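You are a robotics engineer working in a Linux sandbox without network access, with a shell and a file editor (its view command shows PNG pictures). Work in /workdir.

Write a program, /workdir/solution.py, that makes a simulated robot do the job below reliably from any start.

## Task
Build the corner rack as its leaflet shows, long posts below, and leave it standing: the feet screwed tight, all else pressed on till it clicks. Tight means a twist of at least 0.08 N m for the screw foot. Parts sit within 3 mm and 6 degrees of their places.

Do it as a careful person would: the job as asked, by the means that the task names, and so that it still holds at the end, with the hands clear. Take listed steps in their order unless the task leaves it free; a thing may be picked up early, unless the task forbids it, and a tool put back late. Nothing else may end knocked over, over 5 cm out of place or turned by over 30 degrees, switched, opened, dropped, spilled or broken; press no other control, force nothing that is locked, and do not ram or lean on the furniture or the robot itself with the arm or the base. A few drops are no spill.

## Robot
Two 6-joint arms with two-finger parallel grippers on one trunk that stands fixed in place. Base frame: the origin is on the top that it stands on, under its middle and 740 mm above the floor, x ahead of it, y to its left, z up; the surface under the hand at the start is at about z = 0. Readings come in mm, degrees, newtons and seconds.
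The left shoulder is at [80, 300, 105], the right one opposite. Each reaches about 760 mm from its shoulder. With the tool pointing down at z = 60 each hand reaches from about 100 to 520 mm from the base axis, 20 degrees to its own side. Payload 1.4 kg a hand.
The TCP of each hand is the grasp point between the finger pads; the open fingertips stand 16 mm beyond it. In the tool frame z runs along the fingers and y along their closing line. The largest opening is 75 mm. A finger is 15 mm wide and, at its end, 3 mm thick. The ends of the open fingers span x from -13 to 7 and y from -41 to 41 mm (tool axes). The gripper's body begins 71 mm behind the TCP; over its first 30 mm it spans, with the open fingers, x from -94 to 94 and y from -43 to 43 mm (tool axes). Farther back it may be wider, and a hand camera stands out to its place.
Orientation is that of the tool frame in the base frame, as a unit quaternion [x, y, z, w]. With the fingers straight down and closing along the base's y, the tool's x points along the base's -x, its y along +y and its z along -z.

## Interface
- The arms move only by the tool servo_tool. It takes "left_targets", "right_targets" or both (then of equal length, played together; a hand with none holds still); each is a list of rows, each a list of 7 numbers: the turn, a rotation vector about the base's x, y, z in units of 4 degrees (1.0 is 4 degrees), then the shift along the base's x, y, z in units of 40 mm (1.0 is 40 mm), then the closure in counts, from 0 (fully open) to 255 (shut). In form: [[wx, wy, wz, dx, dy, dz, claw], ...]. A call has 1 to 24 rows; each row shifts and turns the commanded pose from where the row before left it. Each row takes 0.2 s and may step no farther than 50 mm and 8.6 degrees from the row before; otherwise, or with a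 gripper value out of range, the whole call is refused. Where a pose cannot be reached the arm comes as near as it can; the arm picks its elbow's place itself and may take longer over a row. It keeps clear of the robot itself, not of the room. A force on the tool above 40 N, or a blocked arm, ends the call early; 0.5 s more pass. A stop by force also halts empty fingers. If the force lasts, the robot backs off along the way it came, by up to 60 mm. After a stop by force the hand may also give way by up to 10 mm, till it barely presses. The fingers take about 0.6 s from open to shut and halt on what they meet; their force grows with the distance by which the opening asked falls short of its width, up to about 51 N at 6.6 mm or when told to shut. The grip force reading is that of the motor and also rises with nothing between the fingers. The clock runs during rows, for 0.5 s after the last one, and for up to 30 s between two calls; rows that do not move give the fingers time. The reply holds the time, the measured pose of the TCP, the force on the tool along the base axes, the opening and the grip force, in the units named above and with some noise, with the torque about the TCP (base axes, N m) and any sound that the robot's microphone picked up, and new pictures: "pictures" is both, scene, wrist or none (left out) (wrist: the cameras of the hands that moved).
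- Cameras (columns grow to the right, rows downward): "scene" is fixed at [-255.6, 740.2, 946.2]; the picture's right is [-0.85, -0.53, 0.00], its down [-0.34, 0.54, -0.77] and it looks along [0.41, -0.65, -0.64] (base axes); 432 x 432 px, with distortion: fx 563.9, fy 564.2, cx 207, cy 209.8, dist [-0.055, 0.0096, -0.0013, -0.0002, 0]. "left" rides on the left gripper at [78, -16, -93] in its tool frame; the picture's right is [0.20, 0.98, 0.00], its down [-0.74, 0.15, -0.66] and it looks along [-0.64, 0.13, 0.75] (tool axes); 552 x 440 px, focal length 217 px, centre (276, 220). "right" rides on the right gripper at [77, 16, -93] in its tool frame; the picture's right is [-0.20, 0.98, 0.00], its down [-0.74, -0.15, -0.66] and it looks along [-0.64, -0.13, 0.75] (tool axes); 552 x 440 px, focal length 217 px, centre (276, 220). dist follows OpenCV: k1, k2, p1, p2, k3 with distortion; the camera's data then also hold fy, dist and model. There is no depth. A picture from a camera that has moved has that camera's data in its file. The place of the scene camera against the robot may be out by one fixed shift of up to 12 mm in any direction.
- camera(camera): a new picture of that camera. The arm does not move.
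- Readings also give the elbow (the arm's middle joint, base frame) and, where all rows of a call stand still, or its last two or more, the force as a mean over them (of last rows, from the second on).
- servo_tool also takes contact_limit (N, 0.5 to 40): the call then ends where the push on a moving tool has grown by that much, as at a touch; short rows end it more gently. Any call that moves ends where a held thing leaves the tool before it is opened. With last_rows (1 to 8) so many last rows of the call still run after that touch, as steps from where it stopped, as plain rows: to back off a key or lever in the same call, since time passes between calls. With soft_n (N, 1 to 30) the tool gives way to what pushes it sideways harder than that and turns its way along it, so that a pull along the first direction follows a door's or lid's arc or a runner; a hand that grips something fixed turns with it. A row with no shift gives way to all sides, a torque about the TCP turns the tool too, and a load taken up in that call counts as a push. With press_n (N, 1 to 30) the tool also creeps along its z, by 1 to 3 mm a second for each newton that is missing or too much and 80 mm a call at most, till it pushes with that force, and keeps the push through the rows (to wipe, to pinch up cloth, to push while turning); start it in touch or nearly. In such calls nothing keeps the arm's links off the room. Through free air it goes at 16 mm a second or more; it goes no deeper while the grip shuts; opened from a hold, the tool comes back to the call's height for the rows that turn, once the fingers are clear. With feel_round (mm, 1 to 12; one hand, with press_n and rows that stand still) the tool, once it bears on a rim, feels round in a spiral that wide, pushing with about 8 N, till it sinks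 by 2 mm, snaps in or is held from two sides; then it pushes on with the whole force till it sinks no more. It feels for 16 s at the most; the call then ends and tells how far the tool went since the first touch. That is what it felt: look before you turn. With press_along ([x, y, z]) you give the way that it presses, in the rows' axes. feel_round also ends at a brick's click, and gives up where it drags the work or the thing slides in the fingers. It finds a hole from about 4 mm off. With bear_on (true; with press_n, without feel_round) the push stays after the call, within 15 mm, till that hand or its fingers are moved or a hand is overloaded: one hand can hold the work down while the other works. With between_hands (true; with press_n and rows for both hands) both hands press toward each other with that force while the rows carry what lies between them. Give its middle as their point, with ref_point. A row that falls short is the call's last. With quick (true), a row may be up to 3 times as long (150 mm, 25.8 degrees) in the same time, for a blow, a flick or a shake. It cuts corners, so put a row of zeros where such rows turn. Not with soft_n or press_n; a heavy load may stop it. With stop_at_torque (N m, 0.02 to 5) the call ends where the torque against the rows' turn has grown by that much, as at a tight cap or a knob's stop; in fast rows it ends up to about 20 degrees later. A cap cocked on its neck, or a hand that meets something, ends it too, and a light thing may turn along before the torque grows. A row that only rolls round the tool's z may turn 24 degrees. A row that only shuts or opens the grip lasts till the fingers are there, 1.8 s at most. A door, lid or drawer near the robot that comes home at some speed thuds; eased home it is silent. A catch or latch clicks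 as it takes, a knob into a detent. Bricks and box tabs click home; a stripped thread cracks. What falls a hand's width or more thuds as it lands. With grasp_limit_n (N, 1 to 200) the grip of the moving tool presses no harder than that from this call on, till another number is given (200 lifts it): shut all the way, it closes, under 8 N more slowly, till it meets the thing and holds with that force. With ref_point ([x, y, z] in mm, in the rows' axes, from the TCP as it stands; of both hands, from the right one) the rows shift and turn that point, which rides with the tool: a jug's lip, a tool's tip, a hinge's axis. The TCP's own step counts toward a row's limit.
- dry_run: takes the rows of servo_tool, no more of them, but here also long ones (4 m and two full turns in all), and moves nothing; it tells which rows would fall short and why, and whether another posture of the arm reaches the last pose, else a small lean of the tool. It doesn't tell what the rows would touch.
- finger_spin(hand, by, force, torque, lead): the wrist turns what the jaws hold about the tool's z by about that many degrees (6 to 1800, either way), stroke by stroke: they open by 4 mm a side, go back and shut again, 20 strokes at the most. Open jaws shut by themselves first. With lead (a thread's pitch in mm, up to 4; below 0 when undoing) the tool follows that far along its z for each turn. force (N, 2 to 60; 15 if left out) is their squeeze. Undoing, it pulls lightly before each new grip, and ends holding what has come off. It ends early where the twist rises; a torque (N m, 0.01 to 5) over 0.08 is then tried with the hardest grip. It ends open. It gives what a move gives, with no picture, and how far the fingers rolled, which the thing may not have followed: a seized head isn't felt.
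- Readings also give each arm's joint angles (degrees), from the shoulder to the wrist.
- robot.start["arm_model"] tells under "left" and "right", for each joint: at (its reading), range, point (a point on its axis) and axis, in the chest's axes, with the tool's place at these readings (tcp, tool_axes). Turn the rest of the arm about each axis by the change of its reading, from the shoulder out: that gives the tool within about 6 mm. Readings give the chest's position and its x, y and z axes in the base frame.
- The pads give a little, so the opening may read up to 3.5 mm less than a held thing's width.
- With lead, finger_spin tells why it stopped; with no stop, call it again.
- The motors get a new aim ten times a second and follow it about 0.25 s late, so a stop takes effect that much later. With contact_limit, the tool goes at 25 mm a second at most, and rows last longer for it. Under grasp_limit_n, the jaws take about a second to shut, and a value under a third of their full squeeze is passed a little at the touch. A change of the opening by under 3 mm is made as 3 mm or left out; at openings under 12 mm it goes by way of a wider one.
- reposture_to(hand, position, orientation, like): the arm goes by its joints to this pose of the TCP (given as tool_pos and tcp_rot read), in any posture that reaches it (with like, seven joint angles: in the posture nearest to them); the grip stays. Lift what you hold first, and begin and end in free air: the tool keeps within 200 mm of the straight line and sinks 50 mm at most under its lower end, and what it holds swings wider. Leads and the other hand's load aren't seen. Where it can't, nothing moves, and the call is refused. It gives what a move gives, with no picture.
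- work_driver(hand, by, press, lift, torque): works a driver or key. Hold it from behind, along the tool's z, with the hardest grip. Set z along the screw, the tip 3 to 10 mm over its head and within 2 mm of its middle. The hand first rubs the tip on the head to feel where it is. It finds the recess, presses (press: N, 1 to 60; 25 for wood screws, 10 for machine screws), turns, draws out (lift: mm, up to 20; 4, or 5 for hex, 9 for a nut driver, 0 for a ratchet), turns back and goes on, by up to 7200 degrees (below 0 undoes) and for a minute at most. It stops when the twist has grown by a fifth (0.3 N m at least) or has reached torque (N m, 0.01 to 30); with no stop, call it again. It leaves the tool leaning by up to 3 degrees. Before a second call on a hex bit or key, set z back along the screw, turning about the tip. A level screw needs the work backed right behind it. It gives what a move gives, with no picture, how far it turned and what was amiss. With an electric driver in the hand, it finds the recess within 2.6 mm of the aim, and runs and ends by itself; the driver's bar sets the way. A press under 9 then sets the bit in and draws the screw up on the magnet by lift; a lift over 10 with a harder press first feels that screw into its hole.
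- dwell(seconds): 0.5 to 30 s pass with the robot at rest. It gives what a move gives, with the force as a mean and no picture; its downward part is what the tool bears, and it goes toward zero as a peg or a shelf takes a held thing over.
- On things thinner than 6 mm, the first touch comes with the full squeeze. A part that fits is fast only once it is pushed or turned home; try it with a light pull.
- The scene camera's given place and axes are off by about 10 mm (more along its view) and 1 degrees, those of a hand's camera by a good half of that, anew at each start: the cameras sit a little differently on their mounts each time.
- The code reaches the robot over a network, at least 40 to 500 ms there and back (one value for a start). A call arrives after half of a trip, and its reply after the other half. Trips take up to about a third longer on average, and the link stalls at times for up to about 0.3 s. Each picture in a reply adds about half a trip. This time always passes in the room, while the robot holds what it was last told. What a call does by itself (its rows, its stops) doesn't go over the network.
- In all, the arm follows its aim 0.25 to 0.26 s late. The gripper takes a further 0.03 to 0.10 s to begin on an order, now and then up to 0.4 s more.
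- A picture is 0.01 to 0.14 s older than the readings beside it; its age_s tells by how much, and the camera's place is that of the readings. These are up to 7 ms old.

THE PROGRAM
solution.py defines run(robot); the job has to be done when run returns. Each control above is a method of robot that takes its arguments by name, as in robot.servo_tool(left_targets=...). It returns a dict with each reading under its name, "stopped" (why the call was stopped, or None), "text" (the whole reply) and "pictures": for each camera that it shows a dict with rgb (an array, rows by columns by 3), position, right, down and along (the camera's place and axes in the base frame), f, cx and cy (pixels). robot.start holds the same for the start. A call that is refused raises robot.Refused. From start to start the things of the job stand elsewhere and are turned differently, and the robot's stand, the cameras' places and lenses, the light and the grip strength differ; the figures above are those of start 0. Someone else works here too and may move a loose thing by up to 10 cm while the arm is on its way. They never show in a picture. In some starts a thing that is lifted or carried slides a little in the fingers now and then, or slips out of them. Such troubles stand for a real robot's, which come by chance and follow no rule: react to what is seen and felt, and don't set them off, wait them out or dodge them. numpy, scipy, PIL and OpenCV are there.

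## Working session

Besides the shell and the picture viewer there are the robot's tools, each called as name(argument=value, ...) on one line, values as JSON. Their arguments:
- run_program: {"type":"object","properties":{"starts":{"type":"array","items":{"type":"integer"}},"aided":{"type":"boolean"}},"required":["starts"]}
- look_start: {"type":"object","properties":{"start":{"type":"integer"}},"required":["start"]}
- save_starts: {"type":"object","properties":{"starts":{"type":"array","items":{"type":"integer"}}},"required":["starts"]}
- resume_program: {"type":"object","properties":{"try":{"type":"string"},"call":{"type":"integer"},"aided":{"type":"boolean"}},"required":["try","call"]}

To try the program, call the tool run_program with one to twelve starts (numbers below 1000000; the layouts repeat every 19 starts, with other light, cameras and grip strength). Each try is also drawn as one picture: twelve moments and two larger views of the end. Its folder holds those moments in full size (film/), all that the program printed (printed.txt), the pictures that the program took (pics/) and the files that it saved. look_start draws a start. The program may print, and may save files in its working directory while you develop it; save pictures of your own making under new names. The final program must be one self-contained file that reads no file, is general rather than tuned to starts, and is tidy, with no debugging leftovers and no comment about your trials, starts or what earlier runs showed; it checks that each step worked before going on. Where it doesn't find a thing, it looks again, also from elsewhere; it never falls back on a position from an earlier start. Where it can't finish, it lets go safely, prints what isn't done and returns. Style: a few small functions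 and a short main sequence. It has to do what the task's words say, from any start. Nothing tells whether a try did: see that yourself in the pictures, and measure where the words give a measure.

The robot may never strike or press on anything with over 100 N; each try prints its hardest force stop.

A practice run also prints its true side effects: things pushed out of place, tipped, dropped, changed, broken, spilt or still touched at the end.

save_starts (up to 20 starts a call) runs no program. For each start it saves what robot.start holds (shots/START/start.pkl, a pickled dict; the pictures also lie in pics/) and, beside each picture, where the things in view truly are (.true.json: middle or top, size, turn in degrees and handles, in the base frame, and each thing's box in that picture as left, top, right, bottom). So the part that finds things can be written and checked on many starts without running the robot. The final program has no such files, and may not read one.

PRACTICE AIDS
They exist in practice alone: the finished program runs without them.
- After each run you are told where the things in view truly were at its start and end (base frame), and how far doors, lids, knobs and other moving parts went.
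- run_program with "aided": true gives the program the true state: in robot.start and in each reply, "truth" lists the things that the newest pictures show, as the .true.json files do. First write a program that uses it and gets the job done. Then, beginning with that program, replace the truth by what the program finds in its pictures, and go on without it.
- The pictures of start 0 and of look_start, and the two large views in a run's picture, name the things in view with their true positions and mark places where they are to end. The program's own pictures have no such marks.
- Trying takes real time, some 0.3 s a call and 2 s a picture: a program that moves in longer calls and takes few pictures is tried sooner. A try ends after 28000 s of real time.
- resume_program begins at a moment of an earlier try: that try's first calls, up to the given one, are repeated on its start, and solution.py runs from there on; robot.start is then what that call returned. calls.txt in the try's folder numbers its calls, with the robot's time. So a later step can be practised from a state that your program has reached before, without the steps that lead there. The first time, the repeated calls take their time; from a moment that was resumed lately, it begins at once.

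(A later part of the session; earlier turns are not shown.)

```bash
cd /workdir && cat src/c_vision.py src/d_find.py
```

```text
# ---------------------------------------------------------------- pictures

FOCAL, CENTRE, SIZE = 217.0, np.array([275.5, 219.5]), np.array([552, 440])


def pixels(points):
    """Pixels of points given in the camera's frame."""
    return FOCAL * points[..., :2] / np.maximum(points[..., 2:], 1.0) + CENTRE


def sample(image, at):
    """An image's values at pixel positions."""
    if image.ndim == 3:
        return np.stack([sample(image[..., c], at) for c in range(image.shape[2])], -1)
    return map_coordinates(image, [at[..., 1], at[..., 0]], order=1, mode="nearest")


class View:
    """What a hand's camera sees at given joint readings."""

    def __init__(self, arm, reading):
        self.arm, self.reading, self.opening = arm, reading, arm.opening
        self.locate()

    def locate(self):
        self.tool = self.arm.model.true_pose(self.reading)
        self.camera = self.tool @ self.arm.model.mount

    def project(self, points):
        return pixels(place(inv(self.camera), points))

    def on_level(self, at, z):
        """Where the rays through these pixels meet the level z."""
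        rays = np.c_[(at - CENTRE) / FOCAL, np.ones(len(at))] @ self.camera[:3, :3].T
        return self.camera[:3, 3] + rays * ((z - self.camera[2, 3]) / np.minimum(rays[:, 2], -1e-3))[:, None]

    def sees(self, points, blockers=(), slack=1.5):
        """Which points are in the picture and hidden neither by the hand nor by a (shape, pose) blocker."""
        local = place(inv(self.camera), points)
        seen = (local[:, 2] > 20) & (np.abs(pixels(local) - CENTRE) < SIZE / 2 - 4).all(1)
        hand = [(FINGERS[s], self.tool @ shift(y=s * self.opening / 2)) for s in (1, -1)] + [(PALM, self.tool)]
        for shape, T in hand + list(blockers):
            seen[seen] = ~shape.hides(spot(inv(T), self.camera[:3, 3]), place(inv(T), points[seen]), slack)
        return seen


class Shot(View):
    """A picture from a hand's camera."""

    def __init__(self, arm, rgb):
        super().__init__(arm, arm.reading)
        self.rgb, self.tones = rgb, np.log(cv2.GaussianBlur(rgb.astype("f4"), (0, 0), 0.5) + 12)


def sharp_edges(shot, shape, T, blockers):
    """The visible edge points of a shape (in its frame) and their normals in the picture."""
    edges = shape.edges[shot.sees(place(T, shape.edges[:, :3]), [(shape, T), *blockers])]
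    along = unit(shot.project(place(T, edges[:, :3] + 0.1 * edges[:, 3:])) - shot.project(place(T, edges[:, :3])))
    return edges[:, :3], along[:, ::-1] * [-1, 1]


def outline(shot, shape, T, blockers):
    """The visible points of a shape's outline (in its frame) and their outward normals in the picture."""
    points, normals, view = [], [], inv(shot.camera) @ T
    for piece in shape.pieces:
        at = np.clip(pixels(place(view, piece)), -600, 1200)
        loop = cv2.convexHull(at.astype("f4"), returnPoints=False).ravel()
        loop = np.r_[loop, loop[0]]
        sides = np.diff(at[loop], axis=0)
        run = np.r_[0, np.cumsum(norm(sides))]
        stops = np.arange(1, run[-1], 2.0)
        points.append(np.stack([np.interp(stops, run, axis) for axis in piece[loop].T], 1))
        normals.append(unit(sides[np.searchsorted(run, stops) - 1])[:, ::-1] * [1, -1])
    points, normals = np.vstack(points), np.vstack(normals)
    beyond = place(inv(view), 3 * (place(view, points) + np.c_[normals, np.zeros(len(points))]))
    seen = ~shape.hides(inv(view)[:3, 3], beyond) & shot.sees(place(T, points), blockers)
    return points[seen], normals[seen]


def strongest_step(shot, at, normals, span, tint):
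    """For each pixel, the place along its normal where the tone changes most (or a tint ends), if there is one."""
    offsets = np.arange(-span - 0.5, span + 0.51, 0.25)
    tones = sample(shot.tones, at[:, None] + offsets[:, None] * normals[:, None])
    change, offsets = tones[:, :-4] - tones[:, 4:], offsets[2:-2]
    change = norm(change) if tint is None else change @ tint
    best, height = change.argmax(1), change.max(1)
    peak = np.clip(change - 0.7 * height[:, None], 0, None) * (np.abs(offsets - offsets[best, None]) < 1.3)
    found = (best > 0) & (best < len(offsets) - 1) & (height > 0.05)
    blur = 0.0 if tint is None else 0.35  # a dark or strongly coloured thing looks this much smaller
    return at + ((peak * offsets).sum(1) / (peak.sum(1) + 1e-9) + blur)[:, None] * normals, found


def edge_equations(shot, shape, T, blockers, span, slip):
    """Rows of an edge point's miss, its normal and its derivatives by a nudge; and the number of points tried."""
    points, normals = (sharp_edges if shape.tint is None else outline)(shot, shape, T, blockers)
    points = place(T, points)
    at = shot.project(points)
    target, found = strongest_step(shot, at + slip, normals, span, shape.tint)
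    slopes = np.stack([((shot.project(points + 0.01 * e) - at) * normals).sum(1) / 0.01 for e in np.eye(3)], 1)
    turns = np.radians(np.cross(points - spot(T, shape.middle), slopes))
    return np.c_[((target - at) * normals).sum(1), normals, turns, slopes][found], len(points)


class Fit:
    """A shape's pose, refined on its edges. `doubt`: degrees and mm by which the guess may be out, along `axes`.

    Each of several pictures may slip a little against the others, as the arm's place is not known exactly.
    """

    def __init__(self, shape, guess, shots, doubt, blockers=(), spans=(4, 3, 2, 2, 1.5, 1.5), axes=np.eye(4)):
        axes, count = np.kron(np.eye(2), axes[:3, :3]), len(shots)
        prior = block_diag(axes / np.square(doubt) @ axes.T, np.eye(2 * count) * (4 if count > 1 else 1e9))
        self.pose, step = guess, np.zeros(6 + 2 * count)
        for span in spans:
            rows, tried = zip(*[edge_equations(shot, shape, self.pose, blockers, span, slip)
                                for shot, slip in zip(shots, step[6:].reshape(-1, 2))])
            slopes = np.c_[np.vstack(rows)[:, 3:], block_diag(*[r[:, 1:3] for r in rows])]
            misses, drift = np.vstack(rows)[:, 0], np.r_[gap(self.pose, guess, shape.middle), np.zeros(2 * count)]
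            step[:6] = 0
            for _ in range(4):
                weighted = slopes.T / (1 + ((misses - slopes @ step) / (span / 4)) ** 2)
                step = np.linalg.solve(weighted @ slopes + prior, weighted @ misses - prior @ drift)
            self.pose = nudge(self.pose, step[:6], shape.middle)
        self.certainty, self.hits = (weighted @ slopes)[:6, :6], int((np.abs(misses - slopes @ step) < 0.8).sum())
        self.tried, self.quality = sum(tried), self.hits / max(sum(tried), 1)


# ---------------------------------------------------------------- finding trays

def round_spots(shot):
    """Centres of the small spots that are darker than their surroundings in some colour."""
    darker = (np.log(cv2.medianBlur(shot.rgb, 25).astype("f4") + 12) - shot.tones).max(2) > 0.22
    _, _, stats, centres = cv2.connectedComponentsWithStats(darker.astype("u1"), connectivity=4)
    w, h, area = stats[:, 2:].T
    return centres[(area > 5) & (area < 300) & (area > 0.5 * w * h) & (np.maximum(w, h) < 2.8 * np.minimum(w, h))]


def drain_matches(points):
    """Ways to lay a tray's drain holes on points of a level, best first, as (point, hole) index arrays."""
    holes, seen = DRAINS[:, 0] + 1j * DRAINS[:, 1], points[:, 0] + 1j * points[:, 1]
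    a, b = np.nonzero(np.abs(np.abs(holes[:, None] - holes) - 20) < 4)
    i, j = np.nonzero(np.triu(np.abs(np.abs(seen[:, None] - seen) - 21) < 7))
    if len(i) < 8:
        return []
    picks = np.linspace(0, len(i) - 1, min(len(i), 60)).astype(int)
    i, j = i[picks, None], j[picks, None]
    factor = (seen[j] - seen[i]) / (holes[b] - holes[a])
    laid = (seen[i][..., None] + factor[..., None] * (holes - holes[a, None])).reshape(-1, len(holes))
    distance, nearest = cKDTree(points[:, :2]).query(np.stack([laid.real, laid.imag], -1))
    close = distance < 3.5
    return [(nearest[k][close[k]], np.flatnonzero(close[k]))
            for k in np.argsort(-np.exp(-(distance / 3) ** 2).sum(1))[:150] if close[k].sum() >= 8]


def pose_from_drains(shot, spots, pairs, z):
    """The pose of a tray, seen from the side whose floor lies at z in its frame, and the spots that it explains."""
    holes, (used, matched) = DRAINS * [1, 1 if z else -1, 1] + z * UP, pairs
    lens = np.array([[FOCAL, 0, CENTRE[0]], [0, FOCAL, CENTRE[1]], [0, 0, 1]])
    for limit in (4, 2.5, 1.5):
        if len(used) < 8:
            return None, used
        _, w, p = cv2.solvePnP(holes[matched], spots[used], lens, None, flags=cv2.SOLVEPNP_SQPNP)
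        T = pose(Rotation.from_rotvec(w.ravel()).as_matrix(), p.ravel())
        distance, nearest = cKDTree(spots).query(pixels(place(T, holes)))
        used, matched = nearest[distance < limit], np.flatnonzero(distance < limit)
    return shot.camera @ T, used


def tray_name(shot, T):
    """A tray's name by the colour of its floor."""
    floor = place(T, np.vstack([arc(r, 1, np.linspace(-30, 30, 15)) for r in (46, 66, 86, 105)]))
    floor = floor[shot.sees(floor)]
    if len(floor) < 10:
        return None
    red, green, blue = np.median(sample(shot.tones, shot.project(floor)), axis=0) - shot.arm.table_tone
    return "pink" if red - 2 * green + blue > 0.22 else "grey" if green < 0.2 else "white"


def trays_in(shot):
    """The trays that a picture shows well, as a dict of name and fit."""
    spots, found = round_spots(shot), {}
    for _ in range(3):
        if len(spots) < 12:
            break
        options = [(*pose_from_drains(shot, spots, pairs, FLOOR_TOP), pairs)
                   for pairs in drain_matches(shot.on_level(spots, 15))[:25]]
        if not options:
            break
        upright, used, pairs = max(options, key=lambda option: len(option[1]))
        if len(used) < 13:
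            break
        name, inverted = tray_name(shot, upright), upright @ shift(z=FLOOR_TOP) @ turn(0, 180)
        shape = TOP_TRAY if name == "white" else TRAY
        fit = max((Fit(shape, T, [shot], [3] * 3 + [5] * 3) for T in (upright, inverted)), key=lambda f: f.hits)
        if name and fit.quality > 0.55 and name not in found:
            found[name] = fit
        spots = np.delete(spots, used, axis=0)
    return found


# ---------------------------------------------------------------- finding the block and the small parts

RANDOM = np.random.default_rng(0)
VOXEL = 3.0
FLAT, STANDING, ANY_WAY = [0.2, 0.2, 4, 5, 5, 0.3], [4, 4, 4, 3, 3, 0.3], [6, 6, 6, 4, 4, 4]


def top_view(shots, xs, ys, z):
    """Tones against the table's on a level, as the median of the pictures that show each point."""
    points = np.stack(grid(xs, ys, [z]), 1)
    tones = np.ma.masked_all((len(shots), len(points), 3))
    for layer, shot in zip(tones, shots):
        seen = shot.sees(points)
        layer[seen] = sample(shot.tones, shot.project(points[seen])) - shot.arm.table_tone
    return np.ma.median(tones, axis=0).filled(0).reshape(len(xs), len(ys), 3)


def look_up(volume, low, points):
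    """A voxel volume's values at points; zero outside it."""
    cells = np.rint((points - low) / VOXEL).astype(int)
    inside = ((cells >= 0) & (cells < volume.shape)).all(-1)
    return volume[tuple(np.moveaxis(cells * inside[..., None], -1, 0))] * inside


def climb(score, poses, freedom, keep=120):
    """Improves the best of many poses by random steps. Returns them best first, with their scores."""
    poses = poses[np.argsort(-np.concatenate([score(chunk) for chunk in np.array_split(poses, 20)]))[:keep]]
    for size in np.geomspace(8, 1, 14):
        steps = RANDOM.normal(size=(16 * len(poses), 6)) * freedom * size
        steps[:len(poses)] = 0
        tried = np.tile(poses, (16, 1, 1))
        tried[:, :3, :3] = Rotation.from_rotvec(steps[:, :3], degrees=True).as_matrix() @ tried[:, :3, :3]
        tried[:, :3, 3] += steps[:, 3:]
        scores = score(tried).reshape(16, -1)
        poses = tried.reshape(16, -1, 4, 4)[scores.argmax(0), np.arange(len(poses))]
    order = np.argsort(-scores.max(0))
    return poses[order], scores.max(0)[order]


def find_block(shots):
    """The fit of the block: a rectangle that is browner than the table around it and dark at its holes."""
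    low = np.array([40.0, -660, 0])
    tones = top_view(shots, np.arange(low[0], 660, VOXEL), np.arange(low[1], 100, VOXEL), BLOCK_TOP)[:, :, None]
    brown, dark = np.clip(tones @ [0.75, -1, 0], 0, 0.25), np.clip(gaussian_filter(tones @ BLACK, 1.5), 0.3, 1)
    inner, outer = [BLOCK.edges[:320:3, :3] * [1 + d / 142, 1 + d / 84, 0] for d in (-7, 9)]
    holes = np.stack(grid(list(BLOCK_ROWS.values()), BLOCK_COLUMNS, [0]), 1)

    def score(poses):
        contrast = look_up(brown, low, place(poses, inner)) - look_up(brown, low, place(poses, outer))
        return contrast.mean(-1) + 0.3 * look_up(dark, low, place(poses, holes)).mean(-1)

    x, y, yaw = grid(np.arange(180, 520, 12), np.arange(-540, -100, 12), np.arange(0, 360, 6))
    best = climb(score, shift(x, y) @ turn(2, yaw), [0, 0, 0.4, 1, 1, 0])[0][0]
    return Fit(BLOCK, best, best_views(shots, BLOCK, best, (), 6), FLAT, spans=(6, 5, 4, 3, 2, 1.5))


def tinted(shot, tint):
    """The pixels of a part's colour, with its highlights filled in."""
    mask = (shot.tones - shot.arm.table_tone) @ tint > (0.22 if tint is BRASS else 0.6)
    return cv2.erode(cv2.dilate(mask.astype("u1"), np.ones((7, 7))), np.ones((5, 5)))


def silhouette(shot, shape, T):
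    """The pixels that a shape covers, and a few more around."""
    mask = np.zeros(SIZE[::-1], "u1")
    for piece in shape.pieces:
        cv2.fillConvexPoly(mask, cv2.convexHull(np.clip(shot.project(place(T, piece)), -3000, 3000).astype("i4")), 1)
    return cv2.dilate(mask, np.ones((11, 11)))


def on_mask(shot, mask, points):
    return look_up(mask.T, 0, shot.project(points) * VOXEL) > 0


class Cloud:
    """The voxels of a region that have a colour in the pictures that show them, known things left out."""

    def __init__(self, shots, tint, low, high, known):
        axes = [np.arange(a, b, VOXEL) for a, b in zip(low, high)]
        points, self.shots, self.low, self.size = np.stack(grid(*axes), 1), shots, np.array(low), list(map(len, axes))
        votes = np.array([on_mask(s, tinted(s, tint), points) for s in shots])
        self.likely = votes.sum(0) >= 2
        self.points, self.votes = points[self.likely], votes[:, self.likely]
        self.seen = np.array([s.sees(self.points, known) for s in shots])
        for shape, T in known:
            if shape.tint is tint:
                self.remove(shape, T)

    def remove(self, shape, T):
        self.seen &= ~np.array([on_mask(s, silhouette(s, shape, T), self.points) for s in self.shots])

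    def search(self, shape):
        """Distinct poses at which a shape fills the cloud, best first."""
        share = np.clip(2 * (self.votes & self.seen).sum(0) / (self.seen.sum(0) + 1.0) - 0.7, 0, 1)
        if (share > 0.3).sum() < 10:
            return []
        volume, count = np.zeros(self.size), 40000
        volume.ravel()[self.likely] = share
        core = shape.middle + RANDOM.uniform(-1, 1, (8000, 3)) * shape.half
        core, volume = core[shape.distance(core) < -1.5][:60], gaussian_filter(volume, 0.7)
        yaw, tilt = RANDOM.uniform(0, 360, (2, count))
        poses = shift(*RANDOM.choice(self.points[share > 0.3], count).T) @ turn(2, yaw) @ turn(1, tilt)
        poses, scores = climb(lambda T: look_up(volume, self.low, place(T, core - shape.middle)).mean(-1),
                              poses @ shift(*(shape.middle - RANDOM.choice(core, count)).T), [2, 2, 2, 0.6, 0.6, 0.6])
        found = []
        for T in poses[scores > 0.15] @ shift(*-shape.middle):
            if all(shape.distance(place(inv(other) @ T, core)).mean() > 1 for other in found):
                found.append(T)
        return found[:4]


def rested(shape, T):
    """A pose that nearly touches the table, brought down onto it."""
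    lowest = place(T, shape.skin)[:, 2].min()
    return shift(z=-lowest * (lowest < 3.5)) @ T


def best_views(shots, shape, T, blockers, count):
    """The pictures that show the most of a part, and largest."""
    points = place(T, shape.skin[::len(shape.skin) // 30 + 1])
    worth = [s.sees(points, blockers).mean() / norm(s.camera[:3, 3] - points.mean(0)) for s in shots]
    return [shots[k] for k in np.argsort(worth)[::-1][:count]]


def find_loose(shape, cloud, blockers):
    """The fit of the best match of a shape in a cloud, or None."""
    fits = []
    for T in cloud.search(shape):
        views, guesses, doubt = best_views(cloud.shots, shape, T, blockers, 4), [T], ANY_WAY
        if shape in (FOOT, FINIAL):
            ways = [np.eye(4), turn(0, 180), *turn(2, np.arange(0, 360, 30)) @ turn(1, 90)]
            guesses = [rested(shape, shift(*spot(T, shape.middle)) @ way @ shift(*-shape.middle)) for way in ways]
            doubt = [1, 1, 15, 4, 4, 3]
        fit = max((Fit(shape, guess, views, doubt, blockers, (4, 3, 2, 1.5)) for guess in guesses), key=lambda f: f.quality)
        fits.append(Fit(shape, fit.pose, views, doubt, blockers))
        if fits[-1].quality > 0.62:
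            break
    return max((f for f in fits if f.quality > 0.42 and f.hits > 40), key=lambda f: f.quality, default=None)


def solid(corners):
    return Shape([corners], 500), np.eye(4)


def find_fixtures(shots, trays):
    """The wall on the right, the leaflet, the ground of the kit beyond the trays, the table and the robot's stand."""
    xs, ys = np.arange(120, 640, 2.0), np.arange(-660, 120, 2.0)
    pale = top_view(shots, xs, ys, 0) @ BRASS < -0.1
    table_edge = ys[(pale[xs < 540].mean(0) > 0.6) & (ys < -380)].max(initial=-660)
    foot = xs[(pale[:, np.abs(ys + 140) < 100].mean(1) > 0.7) & (xs > 520)].min(initial=620) - 3
    sheet = ys[(pale[np.abs(xs - foot - 12) < 6].mean(0) < 0.5) & (ys < -140)].max(initial=-660) - 4
    kit = max(place(T, TRAY.skin)[:, 1].max() for T in trays.values()) + 25
    return [solid(box((-300, 900), (-900, table_edge - 7), (0, 900))),
            solid(np.vstack([box((foot, 760), (sheet, 700), [0]), box((foot + 165, 760), (sheet, 700), [330])])),
            solid(box((130, 700), (kit, 700), (0, 60))), solid(barrel((55, 0), (55, 700))),
            solid(box((-300, 900), (-900, 900), (-100, 0))),
            *[solid(box((-40, 100), (y - 105, y + 105), (0, 20))) for y in (-300, 300)],
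            *[solid(barrel((55, 0), (55, 150), centre=(60, y))) for y in (-300, 300)]]
```

```bash
cd /workdir && cat src/e_calib.py src/f_arm.py
```

```text
# ---------------------------------------------------------------- calibration

SAG = np.array([0.0, 0.04, 0.0, 0.4, 0.9, 0.0])  # degrees by which each joint gives way to a N m
BASE_PITCH = -0.9
# Likely size of the joint offsets, of the camera's turn and shift on its mount, and of the base's turn and shift.
CALIBRATION_DOUBT = np.r_[0.4, 0.3, 0.5, 2.5, 1.5, 2.0, [0.5] * 3, [6.0] * 3, 0.2, 0.3, 0.05, [0.7] * 3]


def sag(q):
    """Degrees by which the joints yield to the arm's own weight."""
    *frames, tool = links((0, 0, 0), q)
    at = [T[..., :3, 3] for T in frames]
    weights = [((at[0] + at[1]) / 2, 13), ((at[1] + at[2]) / 2, 10), (at[3], 5), (spot(tool, (-44, 0, -120)), 10)]
    torques = np.zeros(np.shape(q))
    for j, (T, axis) in enumerate(zip(frames, (1, 1, 1, 0))):
        moment = sum(newtons * (centre - at[j]) / 1000 for centre, newtons in weights[j:])
        torques[..., j + 1] = (np.cross(moment, -UP) * T[..., :3, axis]).sum(-1)
    return torques * SAG


class Calibration:
    """Tells where a hand and its camera truly are from the joint readings, which hold at the home pose."""

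    def __init__(self, base, home, given_mount, errors=np.zeros(18)):
        self.base, self.home, self.given_mount, self.errors = base, home, given_mount, errors
        self.offsets, self.mount = errors[:6], nudge(given_mount, errors[6:12])
        self.frame = nudge(np.eye(4), errors[12:] + [0, BASE_PITCH, 0, 0, 0, 0], base)
        drift = links(base, home)[-1][:3, 3] - self.true_pose(home)[:3, 3]
        self.frame = shift(*(drift + errors[15:])) @ self.frame

    def with_errors(self, errors):
        return Calibration(self.base, self.home, self.given_mount, errors)

    def true_links(self, reading):
        return [self.frame @ T for T in links(self.base, reading + self.offsets + sag(reading))]

    def true_pose(self, reading):
        return self.true_links(reading)[-1]

    def reading_for(self, T):
        q = joints_for(self.base, inv(self.frame) @ T) - self.offsets
        return q - sag(q)

    def room(self, reading):
        """Degrees left to the nearest joint limit, by the readings and in truth."""
        return np.minimum(joint_room(reading), joint_room(reading + self.offsets) + 1)


def table_tone(shots):
    """The table's colour as one camera shows it."""
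    table = np.stack(grid(np.arange(100, 540, 10), np.arange(-420, 250, 10), [0]), 1)
    return np.median(np.vstack([sample(s.tones, s.project(table[s.sees(table)])) for s in shots]), axis=0)


def fingertip_pixels(shots):
    """The ends of the open fingers: the top corners of what stays dark while the hand moves."""
    steady = np.percentile([s.tones[..., 0] for s in shots], 75, axis=0) - shots[0].arm.table_tone[0]
    dark = cv2.resize(steady.astype("f4"), None, fx=4, fy=4) < -0.7
    _, labels, stats, _ = cv2.connectedComponentsWithStats(dark.astype("u1"))
    rows, columns = np.nonzero(labels == 1 + stats[1:, 4].argmax())
    tips = []
    for _ in range(2):
        end = (rows < rows.min() + 10) & (np.abs(columns - columns[rows.argmin()]) < 80)
        tips.append([columns[end].mean(), rows.min()])
        other = np.abs(columns - tips[-1][0]) > 330
        rows, columns = rows[other], columns[other]
    return (np.array(sorted(tips)) + 0.5) / 4 - 0.5


def laid_flat(T, shape):
    """The nearest pose in which a tray lies on the table, either way up."""
    x, y, _ = spot(T, shape.middle)
    return shift(x, y, TRAY_HEIGHT / 2) @ turn(2, heading(T[:3, 0])) @ turn(0, 180 * (lean(T) > 90)) @ shift(*-shape.middle)


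class Sighting:
    """A tray's pose in one camera's frame, with the weights that its fit deserves."""

    def __init__(self, name, shot, fit):
        self.name, self.arm, self.reading = name, shot.arm, shot.reading
        self.seen, self.flat = inv(shot.camera) @ fit.pose, laid_flat(fit.pose, TRAY)
        self.weights = inv(np.linalg.cholesky(inv(fit.certainty) + np.diag([0.15] * 3 + [0.4] * 3) ** 2))


def calibrate(arms, sightings, fingertips):
    """Fits the arms' errors so that all sightings of each tray agree. Returns the trays' poses."""
    trays = {}
    for name in {s.name for s in sightings}:
        poses = np.array([s.flat for s in sightings if s.name == name])
        trays[name] = min(poses, key=lambda T: norm(gap(poses, T, TRAY.middle)).sum())
    sightings = [s for s in sightings if norm(gap(s.flat, trays[s.name], TRAY.middle)) < 70]
    own = [[s for s in sightings if s.arm is arm] for arm in arms]
    if min(map(len, own)) < 5:
        raise Trouble("too few views of the trays to calibrate the arms")

    def unpack(x):
        models = [arm.model.with_errors(e * CALIBRATION_DOUBT) for arm, e in zip(arms, x[:36].reshape(2, 18))]
        return models, {name: nudge(T, np.r_[0, 0, step, 0], TRAY.middle)
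                        for (name, T), step in zip(trays.items(), x[36:].reshape(-1, 3))}

    def misses(x):
        models, poses = unpack(x)
        out = []
        for model, views, tips in zip(models, own, fingertips):
            seen = model.true_pose(np.array([s.reading for s in views])) @ model.mount @ [s.seen for s in views]
            errors = gap(seen, np.array([poses[s.name] for s in views]), TRAY.middle)
            errors = np.einsum("nij,nj->ni", [s.weights for s in views], errors)
            out.append((errors / (1 + norm(errors)[:, None] ** 2 / 25) ** 0.25).ravel())
            out.append((pixels(place(inv(model.mount), [FINGERTIP * [1, -1, 1], FINGERTIP])) - tips).ravel() / 0.5)
        return np.concatenate([x[:36], *out])

    models, poses = unpack(least_squares(misses, np.zeros(36 + 3 * len(trays)), ftol=1e-5).x)
    for arm, model in zip(arms, models):
        arm.model = model
    return poses


# ---------------------------------------------------------------- driving the arms

BASES = {"left": np.array([60.0, 300.0, 0.0]), "right": np.array([60.0, -300.0, 0.0])}
GIVE = np.degrees(1 / np.array([80.0, 80, 80, 10, 10, 10]))  # degrees off its aim at which a joint gives one N m
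PLAY = np.array([0.8, 1.2, 1.5, 2.5, 2.0, 2.0])  # most degrees by which friction holds a joint off its aim
ROW_UNITS, ROW_TURN, ROW_SHIFT = np.array([4, 4, 4, 40, 40, 40]), 7.0, 30.0


class Stopped(Trouble):
    """The robot ended a move early."""


class Link:
    """The robot's controls, keeping the newest readings and the sounds heard."""

    def __init__(self, robot):
        self.robot, self.state, self.sounds = robot, robot.start, []
        self.arms = [Arm(self, name) for name in BASES]

    def call(self, control, **arguments):
        try:
            self.state = getattr(self.robot, control)(**arguments)
        except self.robot.Refused as refusal:
            raise Trouble(f"the robot refused {control}: {refusal}") from refusal
        self.sounds += [str(value) for key, value in self.state.items() if "sound" in key]
        return self.state


class Arm:
    """One arm. Poses given to it are true poses; it works out the readings that belong to them."""

    def __init__(self, link, name):
        self.link, self.name, self.base, self.claw, self.table_tone = link, name, BASES[name], 0, None
        self.aim, picture = self.reading, link.state["pictures"][name]
        camera = pose(np.transpose([picture[k] for k in ("right", "down", "along")]), picture["position"])
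        self.model = Calibration(self.base, self.reading, inv(self.read_pose) @ camera)

    def read(self, key):
        return self.link.state[f"{self.name}_{key}"]

    @property
    def read_pose(self):
        return pose(Rotation.from_quat(self.read("tcp_rot")).as_matrix(), self.read("tool_pos"))

    @property
    def reading(self):
        return joints_for(self.base, self.read_pose)

    @property
    def pose(self):
        return self.model.true_pose(self.reading)

    @property
    def opening(self):
        return self.read("gripper_width")

    @property
    def other(self):
        return next(arm for arm in self.link.arms if arm is not self)

    def body(self, readings, opening):
        """The arm's shapes and their poses, from the upper arm to the fingers."""
        *frames, side, tool = self.model.true_links(readings)
        hand = [(SIDE_MOTOR, side), (GRIP_MOTOR, tool), (CAMERAS[self.name], tool), (PALM, tool)]
        return [*zip(LINKS, frames), *hand, *[(FINGERS[s], tool @ shift(y=s * opening / 2)) for s in (1, -1)]]

    def look(self):
        return Shot(self, self.link.robot.camera(camera=self.name)["pictures"][self.name]["rgb"])

    def follow(self, aims, rest=1, claws=None, **options):
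        """Commands these joint readings one after another, then rests."""
        aims = np.vstack([self.aim, *aims, *[aims[-1]] * rest])
        if not np.isfinite(aims).all():
            raise Trouble(f"the {self.name} arm is too short for its goal")
        poses = links(self.base, aims)[-1]
        rows = [[*map(float, step / ROW_UNITS), self.claw] for step in gap(poses[1:], poses[:-1])]
        for row, claw in zip(rows, claws or []):
            row[6] = claw
        for first in range(0, len(rows), 24):
            reply = self.link.call("servo_tool", **{f"{self.name}_targets": rows[first:first + 24]}, **options)
            stopped = reply["stopped"] or next((key for key in reply if "out of reach" in key), None)
            if stopped:
                for arm in self.link.arms:
                    arm.aim = arm.reading if arm is self or arm.name in stopped else arm.aim
                raise Stopped(stopped)
        self.aim = aims[-1]

    def sweep(self, aim, pace=ROW_SHIFT, **options):
        """Moves the joints evenly to the given readings."""
        self.follow(joint_line(self.aim, aim, pace)[1:], **options)

    def glide(self, T, pace=10.0, **options):
        """Moves the tool along a straight line, by at most `pace` mm a row."""
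        start = self.model.true_pose(self.aim)
        step = gap(T, start)
        count = int(max(norm(step[:3]) / min(pace / 2, ROW_TURN), norm(step[3:]) / pace)) + 1
        line = np.array([nudge(start, step * k / count) for k in range(1, count + 1)])
        self.follow(self.model.reading_for(line), **options)

    def settle(self, T, within=0.7, about=(0, 0, 0)):
        """Glides to a pose and takes out what the joints' friction leaves over at a point of the tool."""
        goal = self.model.reading_for(T)
        self.glide(T)
        for _ in range(6):
            miss = gap(T, self.pose, about)
            if max(norm(miss[:3]), norm(miss[3:])) < within:
                break
            self.sweep(goal + np.clip(0.8 * (goal - self.reading) + self.aim - goal, -PLAY, PLAY))

    def leaning(self, T, force, point):
        """The aims with which the soft joints hold the tool at poses T while it pushes on a point with a force."""
        q = self.model.reading_for(T)
        moved = self.model.true_pose(q[..., None, :] + np.eye(6) * 0.01) @ inv(T)[..., None, :, :]
        levers = (spot(moved, point) - point) / np.radians(0.01) / 1000
        return q + (GIVE + SAG) * (levers @ force)

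    def stay(self, rows=3, **options):
        self.follow([self.aim], rows - 1, **options)

    def open_to(self, width):
        claw = claw_for(width)
        if claw != self.claw:
            self.claw = claw
            self.stay(3, grasp_limit_n=200)

    def grip(self, newtons=200):
        self.claw = 255
        self.stay(6, grasp_limit_n=newtons)


def claw_for(width):
    return int(round(255 * (1 - min(width, OPEN) / OPEN)))


def joint_line(start, goal, pace=ROW_SHIFT):
    """Readings between two postures, close enough together to be rows."""
    if not np.isfinite(goal).all():
        raise Trouble("a goal lies out of reach")
    poses = links((0, 0, 0), np.linspace(start, goal, 21))[-1]
    steps = gap(poses[1:], poses[:-1]) * 20
    return np.linspace(start, goal, int(max(norm(steps[:, :3]).max() / ROW_TURN, norm(steps[:, 3:]).max() / pace)) + 2)


# Survey views as distance and heading from the arm's base, height, tilt, roll and side tilt.
SURVEY = {
    "right": [(420, 18, 180, 22), (430, -4, 180, 22), (330, -6, 165, 9), (230, -8, 160, 4), (150, -8, 150, 6),
              (170, 25, 150, 3), (190, 55, 145, 0), (300, 10, 165, 8), (300, 45, 145, 2), (390, 40, 150, 15),
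              (330, 35, 135, 5, 60), (330, 35, 135, 5, -60), (330, 35, 135, 10, 0, 25), (330, 35, 135, 10, 0, -25),
              (400, 32, 135, 35), (270, 30, 140, 0, 30), (270, 30, 140, 0, -30), (340, 62, 140, 5), (420, 58, 150, 20)],
    "left": [(420, -25, 150, 18), (320, -35, 145, 3), (200, -50, 145, 0), (290, -65, 145, 0), (400, -50, 150, 15),
             (270, -45, 130, 0, 60), (270, -45, 130, 0, -60), (270, -45, 130, 5, 0, 25), (270, -45, 130, 5, 0, -25),
             (330, -45, 130, 35)]}
RAISED, PARKED = (337, 0, 165, 10), (250, 0, 200, 20)


def polar(arm, distance, toward, z, *angles):
    """The readings for a tool pose given as in SURVEY."""
    return arm.model.reading_for(tool_at(arm.base + arc(distance, z, [toward])[0], toward, *angles))


def survey(arm):
    """Pictures of the table from above; the arm ends parked."""
    shots = []
    for view in SURVEY[arm.name]:
        arm.sweep(polar(arm, *view))
        shots.append(arm.look())
    arm.sweep(polar(arm, *PARKED))
    arm.table_tone = table_tone(shots)
    return shots
```

```bash
cd /workdir && cat src/g_plan.py src/h_skills.py src/h_stock.py src/i_feet.py
```

```text
# ---------------------------------------------------------------- planning

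MARGIN, BACK = 16.0, 36.0  # the clearance kept on the way, and the length of a straight approach
SPINS = turn(2, np.arange(0, 360, 15))


class Scene:
    """The parts of the job and the fixed things around them."""

    def __init__(self, arms):
        self.arms, self.parts, self.fixtures = arms, [], []

    def add(self, name, shape, T, carrier=None):
        self.parts.append(Part(name, shape, T))
        self.parts[-1].hand_to(carrier)
        return self.parts[-1]

    def named(self, name):
        return [part for part in self.parts if part.name == name]

    def things(self, *left_out):
        """Shapes and poses of the parts, without those that ride on the given parts or arms."""
        return [(p.shape, p.pose) for p in self.parts if not p.lost and not any(map(p.rides_on, left_out))]

    def riding(self, carrier, poses):
        """Shapes and poses of what rides on a part or an arm, were that at the given poses."""
        return [(p.shape, poses @ inv(carrier.pose) @ p.pose) for p in self.parts if p.rides_on(carrier)]

    def besides(self, part):
        return [(p.shape, p.pose) for p in self.parts if not p.lost and p is not part]

    def obstacles(self, arm, *left_out):
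        other = arm.other
        return self.things(arm, *left_out) + self.fixtures + other.body(other.reading, other.opening)

    def blockers(self, arm, *left_out):
        """What may hide things from an arm's camera."""
        other = arm.other
        return self.things(*left_out) + other.body(other.reading, other.opening)

    def free(self, arm, readings):
        """The clearance of an arm and its load at each of some readings."""
        moving = arm.body(readings, arm.opening)[1:] + self.riding(arm, arm.model.true_pose(readings))
        return clearances(moving, self.obstacles(arm)).min(0)


def clearances(moving, obstacles):
    """For each obstacle and each pose of the moving shapes, the distance between them, up to FAR."""
    result = np.full((len(obstacles), *moving[0][1].shape[:-2]), FAR)
    for shape, poses in moving:
        centres, points = spot(poses, shape.middle), None
        for row, (obstacle, T) in zip(result, obstacles):
            back = inv(T)
            near = obstacle.distance(place(back, centres), -np.inf) < shape.reach + FAR
            if near.any():
                points = place(poses, shape.skin) if points is None else points
                row[near] = np.minimum(row[near], (obstacle.distance(place(back, points[near])) - shape.pads).min(-1))
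    return result


def route(scene, arm, goal):
    """Postures to pass through, the goal included, that keep the arm and its load clear of everything."""
    ends = np.array([arm.aim, goal])
    end_points, end_free = arm.model.true_pose(ends)[:, :3, 3], scene.free(arm, ends)

    def passable(a, b):
        line = joint_line(a, b, 10)
        away = norm(arm.model.true_pose(line)[:, None, :3, 3] - end_points)
        needed = np.minimum((end_free - 2 + 0.15 * away).min(1), MARGIN)
        return all((scene.free(arm, line[k::3]) >= needed[k::3]).all() for k in range(min(3, len(line))))

    def length(a, b):
        return norm((a - b) * [1, 1, 0.8, 0.5, 0.5, 0.3])

    if passable(*ends):
        return [goal]
    for spread in (1.0, 2.0, 3.0):
        vias = ends[0] + np.clip(RANDOM.uniform(-0.4, 1.4, (150, 1)), 0, 1) * (goal - ends[0])
        vias += spread * (RANDOM.normal(size=(150, 6)) * [6, 8, 8, 10, 8, 10] + [0, -10, 0, -3, 0, 0])
        vias = vias[arm.model.room(vias) > 3]
        vias = vias[scene.free(arm, vias) > MARGIN]
        firsts, lasts = [], []
        for via in vias[np.argsort(length(vias, ends[0]) + length(vias, goal))][:40]:
            first, last = passable(ends[0], via), passable(via, goal)
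            if first and last:
                return [via, goal]
            firsts, lasts = firsts + [via] * first, lasts + [via] * last
        for a, b in sorted(itertools.product(firsts, lasts), key=lambda pair: length(*pair))[:15]:
            if passable(a, b):
                return [a, b, goal]
    raise Trouble(f"the {arm.name} arm finds no free way")


@functools.cache
def grasps_for(shape):
    """Ways to hold a part: tool poses in its frame, the costs of their style, and the width between the pads."""
    if shape in (TRAY, TOP_TRAY):
        holds = [(side_wall(s, 7.75, 15, [along])[0], 45 * s, abs(along - 75) / 60) for s in (1, -1) for along in (50, 75, 95)]
        holds += [(arc(SIDE + 8.2, 15, [a])[0], a + 90, abs(a) / 40) for a in ((-12, 0, 12) if shape is TOP_TRAY else (-24, -12, 0, 12, 24))]
        ways = [(tool_at(p, along + flip, tilt) @ shift(z=-8), cost + abs(tilt) / 80)
                for p, along, cost in holds for flip in (0, 180) for tilt in (-25, -12, 0, 12, 24, 36)]
        width = 2.5
    elif shape is RAIL:
        x, bend = RAIL_SOCKETS[0, 0], norm(RAIL_SOCKETS[0])
        ways = [(shift(-x) @ turn(2, a) @ shift(bend, 0, 44.2) @ turn(1, side) @ tool_at((0, 0, 0), 90 + flip, tilt) @ shift(z=-14),
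                 abs(a) / 25 + abs(side) / 90 + abs(tilt) / 60)
                for a in (-12, 0, 12) for side in range(-105, 106, 15) for flip in (0, 180) for tilt in (-15, 0, 15, 30, 42)]
        width = 6.4
    else:
        height, depths, width = {FOOT: (22, [12], 27.2), FINIAL: (18, [11], 21.0)}.get(shape, (2 * shape.half[2] - 14, [4, 12], 14.0))
        ways = [(tool_at((0, 0, height), 0, tilt) @ shift(z=-depth), abs(tilt) / 70 + depth / 40)
                for tilt in (-100, -90, -80, -70, -60, -52, -25, -12, 0, 10, 20, 28, 36, 44, 64, 72, 80, 90, 100) for depth in depths]
    return *map(np.array, zip(*ways)), width


def equals(shape):
    """The turns that leave a part as it is."""
    if shape in (LONG_POST, SHORT_POST):
        return np.vstack([SPINS, SPINS @ shift(z=2 * shape.half[2]) @ turn(0, 180)])
    return SPINS if shape in (FOOT, FINIAL) else np.eye(4)[None]


def station_costs(arm, tools, opening, obstacles, rise):
    """How awkward it is to bring the hand to each pose along its fingers and to rise from it; inf if impossible."""
    path = np.stack([tools, tools @ shift(z=-BACK / 2), tools @ shift(z=-BACK), shift(z=rise) @ tools])
    readings = arm.model.reading_for(path)
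    room = arm.model.room(readings).min(0)
    costs = np.where((room > 2.5) & (np.ptp(readings, axis=0).max(-1) < 40), 4 / np.maximum(room, 1), np.inf)
    for share, stage in zip((1, 0.3, 0.3, 0.3), readings):
        possible = np.isfinite(costs)
        if possible.any():
            clear = clearances(arm.body(stage[possible], opening)[1:], obstacles)
            costs[possible] += share * np.where(clear > 0.2, 6 / (np.abs(clear) + 2) - 6 / (FAR + 2), np.inf).sum(0)
    return costs


class Options:
    """For each way of holding a part, the cheapest of some equal poses to pick it from or to put it at."""

    def __init__(self, arm, shape, poses, obstacles, wanted=True):
        grasps, _, width = grasps_for(shape)
        wanted = np.broadcast_to(wanted, len(grasps))
        costs = np.full((len(poses), len(grasps)), np.inf)
        tools = (poses[:, None] @ grasps[wanted]).reshape(-1, 4, 4)
        costs[:, wanted] = station_costs(arm, tools, width + SPARE, obstacles, RISE).reshape(len(poses), -1)
        self.costs, self.poses = costs.min(0), poses[costs.argmin(0)]


SPARE, RISE = 14.0, 26.0  # how much wider than a part the fingers open, and how far it is lifted straight up


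def choose_views(scene, arm, points, count, left_out=(), apart_from=()):
    """Readings from which an arm's camera sees the points well, each from another direction."""
    centre, number = points.mean(0), 600
    toward = heading(centre - arm.base) + RANDOM.uniform(-45, 45, number)
    tools = tool_at((0, 0, 0), toward, RANDOM.uniform(-10, 55, number), RANDOM.uniform(-110, 110, number))
    distance = RANDOM.uniform(170, 250, (number, 1)) + norm(points - centre).max() / 2
    tools[:, :3, 3] = centre - (tools @ arm.model.mount @ shift(*(distance * unit(np.array([0, -0.55, 1]))).T))[:, :3, 3]
    readings = arm.model.reading_for(tools)
    readings = readings[arm.model.room(readings) > 5][:120]
    views = [View(arm, q) for q in readings[scene.free(arm, readings) > FAR - 1][:50]] if len(readings) else []
    if not views:
        return []
    blockers, rays = scene.blockers(arm, *left_out), np.array([v.camera[:3, 3] - centre for v in views])
    worth = np.array([v.sees(points, blockers).mean() for v in views]) * unit(rays)[:, 2].clip(0.3, 0.7) ** 0.5 / norm(rays)
    chosen, taken = [], [unit(p - centre) for p in apart_from]
    for _ in range(count):
        novelty = np.min([norm(np.cross(unit(rays), ray)) for ray in taken], axis=0) if taken else 1
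        best = np.argmax(worth * (novelty + 0.1))
        chosen, taken = chosen + [views[best].reading], taken + [unit(rays[best])]
    return chosen


# ---------------------------------------------------------------- looking, picking and putting

RESTING, IN_HAND = [1.5, 1.5, 4, 4, 4, 0.5], [1, 6, 1, 3, 0.5, 3]


class Missing(Trouble):
    """A part is not where it was last seen."""

    def __init__(self, part):
        super().__init__(f"the {part.name} is not where it was")
        self.part = part


def travel(scene, arm, goal):
    """Takes an arm along a free way to the given readings."""
    for posture in route(scene, arm, goal):
        arm.sweep(posture)
    if (np.abs(arm.aim - arm.reading) > 1.5 * PLAY).any():  # the robot's command was reset behind our back
        arm.aim = arm.reading
        arm.sweep(goal)


def park(scene, arm):
    goal = polar(arm, *PARKED)
    if norm(goal - arm.aim) > 3:
        travel(scene, arm, goal)


def refit(scene, part, shots, doubt, spans=(6, 4, 3, 2, 1.5, 1.5), axes=np.eye(4)):
    """A part's fit near its known pose."""
    bodies = [pair for arm in {s.arm.other for s in shots} for pair in arm.body(arm.reading, arm.opening)]
    return Fit(part.shape, part.pose, shots, doubt, scene.besides(part) + bodies, spans, axes)


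def measure(scene, part, shots, doubt=RESTING, axes=np.eye(4)):
    """Corrects a part's pose from new pictures."""
    fit = refit(scene, part, shots, doubt, axes=axes)
    print(f"   measure {part.name} q{fit.quality:.2f} h{fit.hits}", gap(fit.pose, part.pose, part.shape.middle))  # DEV
    if fit.quality < 0.4:
        raise Missing(part)
    part.shift_to(fit.pose)


def pick(scene, arm, part, grasp):
    """Grips a part in a given way, without lifting it."""
    width = grasps_for(part.shape)[2]
    arm.open_to(width + SPARE)
    travel(scene, arm, arm.model.reading_for(part.pose @ grasp @ shift(z=-BACK)))
    measure(scene, part, [arm.look()], RESTING if part.carrier is not arm.other else ANY_WAY)
    tool = part.pose @ grasp
    arm.settle(tool @ shift(z=-BACK / 2), 1.5)
    arm.settle(tool, 0.8, (0, 0, 12))
    arm.grip()
    print(f"   gripped {part.name} at {arm.opening}")  # DEV
    if not width - 3.5 < arm.opening < width + 2.5:
        release(arm, width)
        raise Missing(part)
    part.carrier, part.offset = arm, inv(grasp)


def lift(arm):
    arm.glide(shift(z=RISE) @ arm.pose, 7)


def release(arm, width):
    """Opens the fingers and backs the hand off along them."""
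    tool = arm.pose
    arm.open_to(width + SPARE)
    arm.glide(tool @ shift(z=-BACK))


def best_move(scene, arm, part, sources, goals, wanted=True):
    """The cheapest way for an arm to take a part from one of some equal poses to one of others: cost, grasp, source."""
    grasps, styles, _ = grasps_for(part.shape)
    obstacles = scene.obstacles(arm, part)
    puts = Options(arm, part.shape, goals, obstacles, wanted)
    picks = Options(arm, part.shape, sources, obstacles + scene.riding(part, sources[0])[1:], np.isfinite(puts.costs))
    costs = picks.costs + puts.costs + styles
    best = costs.argmin()
    return costs[best], grasps[best], picks.poses[best]


def best_goal(scene, arm, part, goals):
    """Of some equal poses for a held part, the one that the arm reaches best."""
    costs = station_costs(arm, goals @ inv(part.offset), grasps_for(part.shape)[2] + SPARE, scene.obstacles(arm), RISE)
    if not np.isfinite(costs.min()):
        raise Trouble(f"the {part.name} cannot be put in its place as it is held")
    return goals[costs.argmin()]


def measure_in_hand(scene, arm, part, shots):
    measure(scene, part, shots, IN_HAND, arm.pose)


def set_down(scene, arm, part, goal):
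    """Sets a held part down on the table."""
    travel(scene, arm, arm.model.reading_for(shift(z=RISE) @ goal @ inv(part.offset)))
    measure_in_hand(scene, arm, part, [arm.look()])
    tool = goal @ inv(part.offset)
    arm.settle(shift(z=4) @ tool, 1.2)
    arm.glide(shift(z=-4) @ tool, 3, rest=2)
    arm.glide(shift(z=-1) @ arm.pose)
    part.carrier, part.offset = None, goal
    release(arm, grasps_for(part.shape)[2])


# ---------------------------------------------------------------- keeping track of the parts

def look_over(scene, shots, near):
    """New pictures of the spots of the table that too few pictures show, those near a given point first."""
    spots = np.stack(grid(np.arange(130, 600, 20), np.arange(-570, 250, 20), [10.0]), 1)
    spots[scene.named("block")[0].shape.distance(place(inv(scene.named("block")[0].pose), spots)) < 0, 2] += BLOCK_TOP
    spots = spots[np.min([shape.distance(place(inv(T), spots)) for shape, T in scene.things() + scene.fixtures], 0) > 6]
    counts = sum(s.sees(spots, scene.things()) & (norm(spots - s.camera[:3, 3]) < 380) for s in shots)
    poor, added = spots[counts < 4], []
    for _ in range(3):
        if len(poor) == 0:
            break
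        patches = norm(poor[:, None] - poor) < 75
        patch = patches[np.argmax(patches.sum(1) / (100 + norm(poor - near)) ** 2)]
        arm = min(scene.arms, key=lambda a: norm(poor[patch].mean(0) - a.base))
        for reading in choose_views(scene, arm, poor[patch], 3):
            travel(scene, arm, reading)
            added.append(arm.look())
        park(scene, arm)
        poor = poor[~patch]
    return added


def seek(scene, shots):
    """Finds the lost small parts by their colour, looking again from elsewhere as long as one is missing."""
    for _ in range(4):
        for tint in (BRASS, BLACK):
            lost = sorted((p for p in scene.parts if p.lost and p.shape.tint is tint), key=lambda p: p.shape is RAIL)
            if lost:
                top = 120 if any("post" in p.name for p in lost) else 62
                cloud = Cloud(shots, tint, (110, -590, 1), (610, 260, top), scene.things() + scene.fixtures[:3])
            for part in lost * 2:
                fit = part.lost and find_loose(part.shape, cloud, scene.things())
                if fit:
                    part.carrier, part.offset, part.lost = None, rested(part.shape, fit.pose), False
                    cloud.remove(part.shape, part.pose)
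        lost = [p for p in scene.parts if p.lost]
        if not lost:
            return
        shots = shots + look_over(scene, shots, lost[0].middle)
    raise Trouble(f"the {lost[0].name} is nowhere to be seen")


def first_stock(link):
    """Surveys the table, calibrates the arms and finds all parts."""
    for arm in link.arms:
        arm.sweep(polar(arm, *RAISED))
    left, right = shots = [survey(arm) for arm in link.arms]
    sightings = [Sighting(name, shot, fit) for shot in left + right for name, fit in trays_in(shot).items()]
    trays = calibrate(link.arms, sightings, [fingertip_pixels(own) for own in shots])
    if len(trays) < 3:
        raise Trouble("not all three trays are to be seen")
    for shot in left + right:
        shot.locate()
    scene = Scene(link.arms)
    scene.fixtures = find_fixtures(left + right, trays)
    for name, T in trays.items():
        scene.add(f"{name} tray", TOP_TRAY if name == "white" else TRAY, T)
    block = scene.add("block", BLOCK, find_block(right).pose)
    for name, shape, z in (("foot", FOOT, 9), ("short post", SHORT_POST, 5), ("long post", LONG_POST, 5)):
        for y in BLOCK_COLUMNS:
            scene.add(name, shape, block.pose @ shift(BLOCK_ROWS[name], y, z), block)
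    for name, shape in [("guard rail", RAIL)] + [("finial", FINIAL)] * 3:
        scene.add(name, shape, block.pose).lost = True
    seek(scene, left + right)
    return scene


# ---------------------------------------------------------------- screwing the feet in

FOOT_GRIP, HOLD_DOWN = 8, 10.0  # newtons; the light grip slips on a tight foot before its thread can strip
TOOL_OVER_TRAY = 22.0


def socket_tool(arm, tray, socket, height, roll):
    """The tool upright over a socket of the tray that lies upside down."""
    point = spot(tray, [*socket, -height])
    return tool_at(point, heading(point - arm.base), 0, roll)


def plan_screwing(scene, arm, tray, T, socket):
    """Cost, roll range and the other hand's pose for screwing a foot into the tray if it lay at T."""
    rolls, obstacles = np.arange(-105, 106, 15), scene.things(tray, arm) + scene.riding(tray, T) + scene.fixtures
    tools = socket_tool(arm, T, socket, TOOL_OVER_TRAY, rolls)
    free = np.isfinite(station_costs(arm, tools, 42, obstacles, RISE))
    x, y, toward, tilt = grid([25, 45, 65, 85, 105], np.arange(-60, 61, 20), [-30, -15, 0, 15, 30], [25, 35, 45])
    on_tray = (np.abs(y) < x - 20) & (np.hypot(x, y) < SIDE - 15) & (np.hypot(x - socket[0], y - socket[1]) > 70)
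    points = place(T, np.c_[x, y, 0 * x][on_tray])
    holds = tool_at(points.T, heading(points - arm.other.base) + toward[on_tray], tilt[on_tray]) @ shift(-6, 0, -17)
    costs = station_costs(arm.other, shift(z=6) @ holds, 30, obstacles, RISE)
    holds, costs = holds[np.argsort(costs)[:80]], np.sort(costs)[:80]
    holder = arm.other.body(arm.other.model.reading_for(holds[np.isfinite(costs)]), 30)
    best = np.inf, None, None
    if free.any() and np.isfinite(costs[0]):
        apart = np.zeros((len(rolls), np.isfinite(costs).sum()))
        for k in np.flatnonzero(free):
            readings = arm.model.reading_for(np.array([tools[k], shift(z=BACK) @ tools[k]]))
            apart[k] = clearances(holder, [pair for q in readings for pair in arm.body(q, 42)[1:]]).min(0)
        for first, count in itertools.product(range(len(rolls) - 5), (6, 8, 10)):
            least = apart[first:first + count].min(0)
            total = np.where(least > 10, costs[:len(least)] + 25 / (least + 1) + 12 / count, np.inf)
            if first + count <= len(rolls) and total.min() < best[0]:
                best = total.min(), rolls[[first, first + count - 1]], holds[total.argmin()]
    return best


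def hold_down(scene, arm, tool):
    """Presses the fingertips on a flat thing."""
    arm.open_to(30)
    travel(scene, arm, arm.model.reading_for(shift(z=RISE) @ tool))
    arm.settle(shift(z=4) @ tool, 1.5)
    arm.sweep(arm.leaning(tool, -HOLD_DOWN * UP, spot(tool, (6, 0, 17))), 5, rest=2)
```

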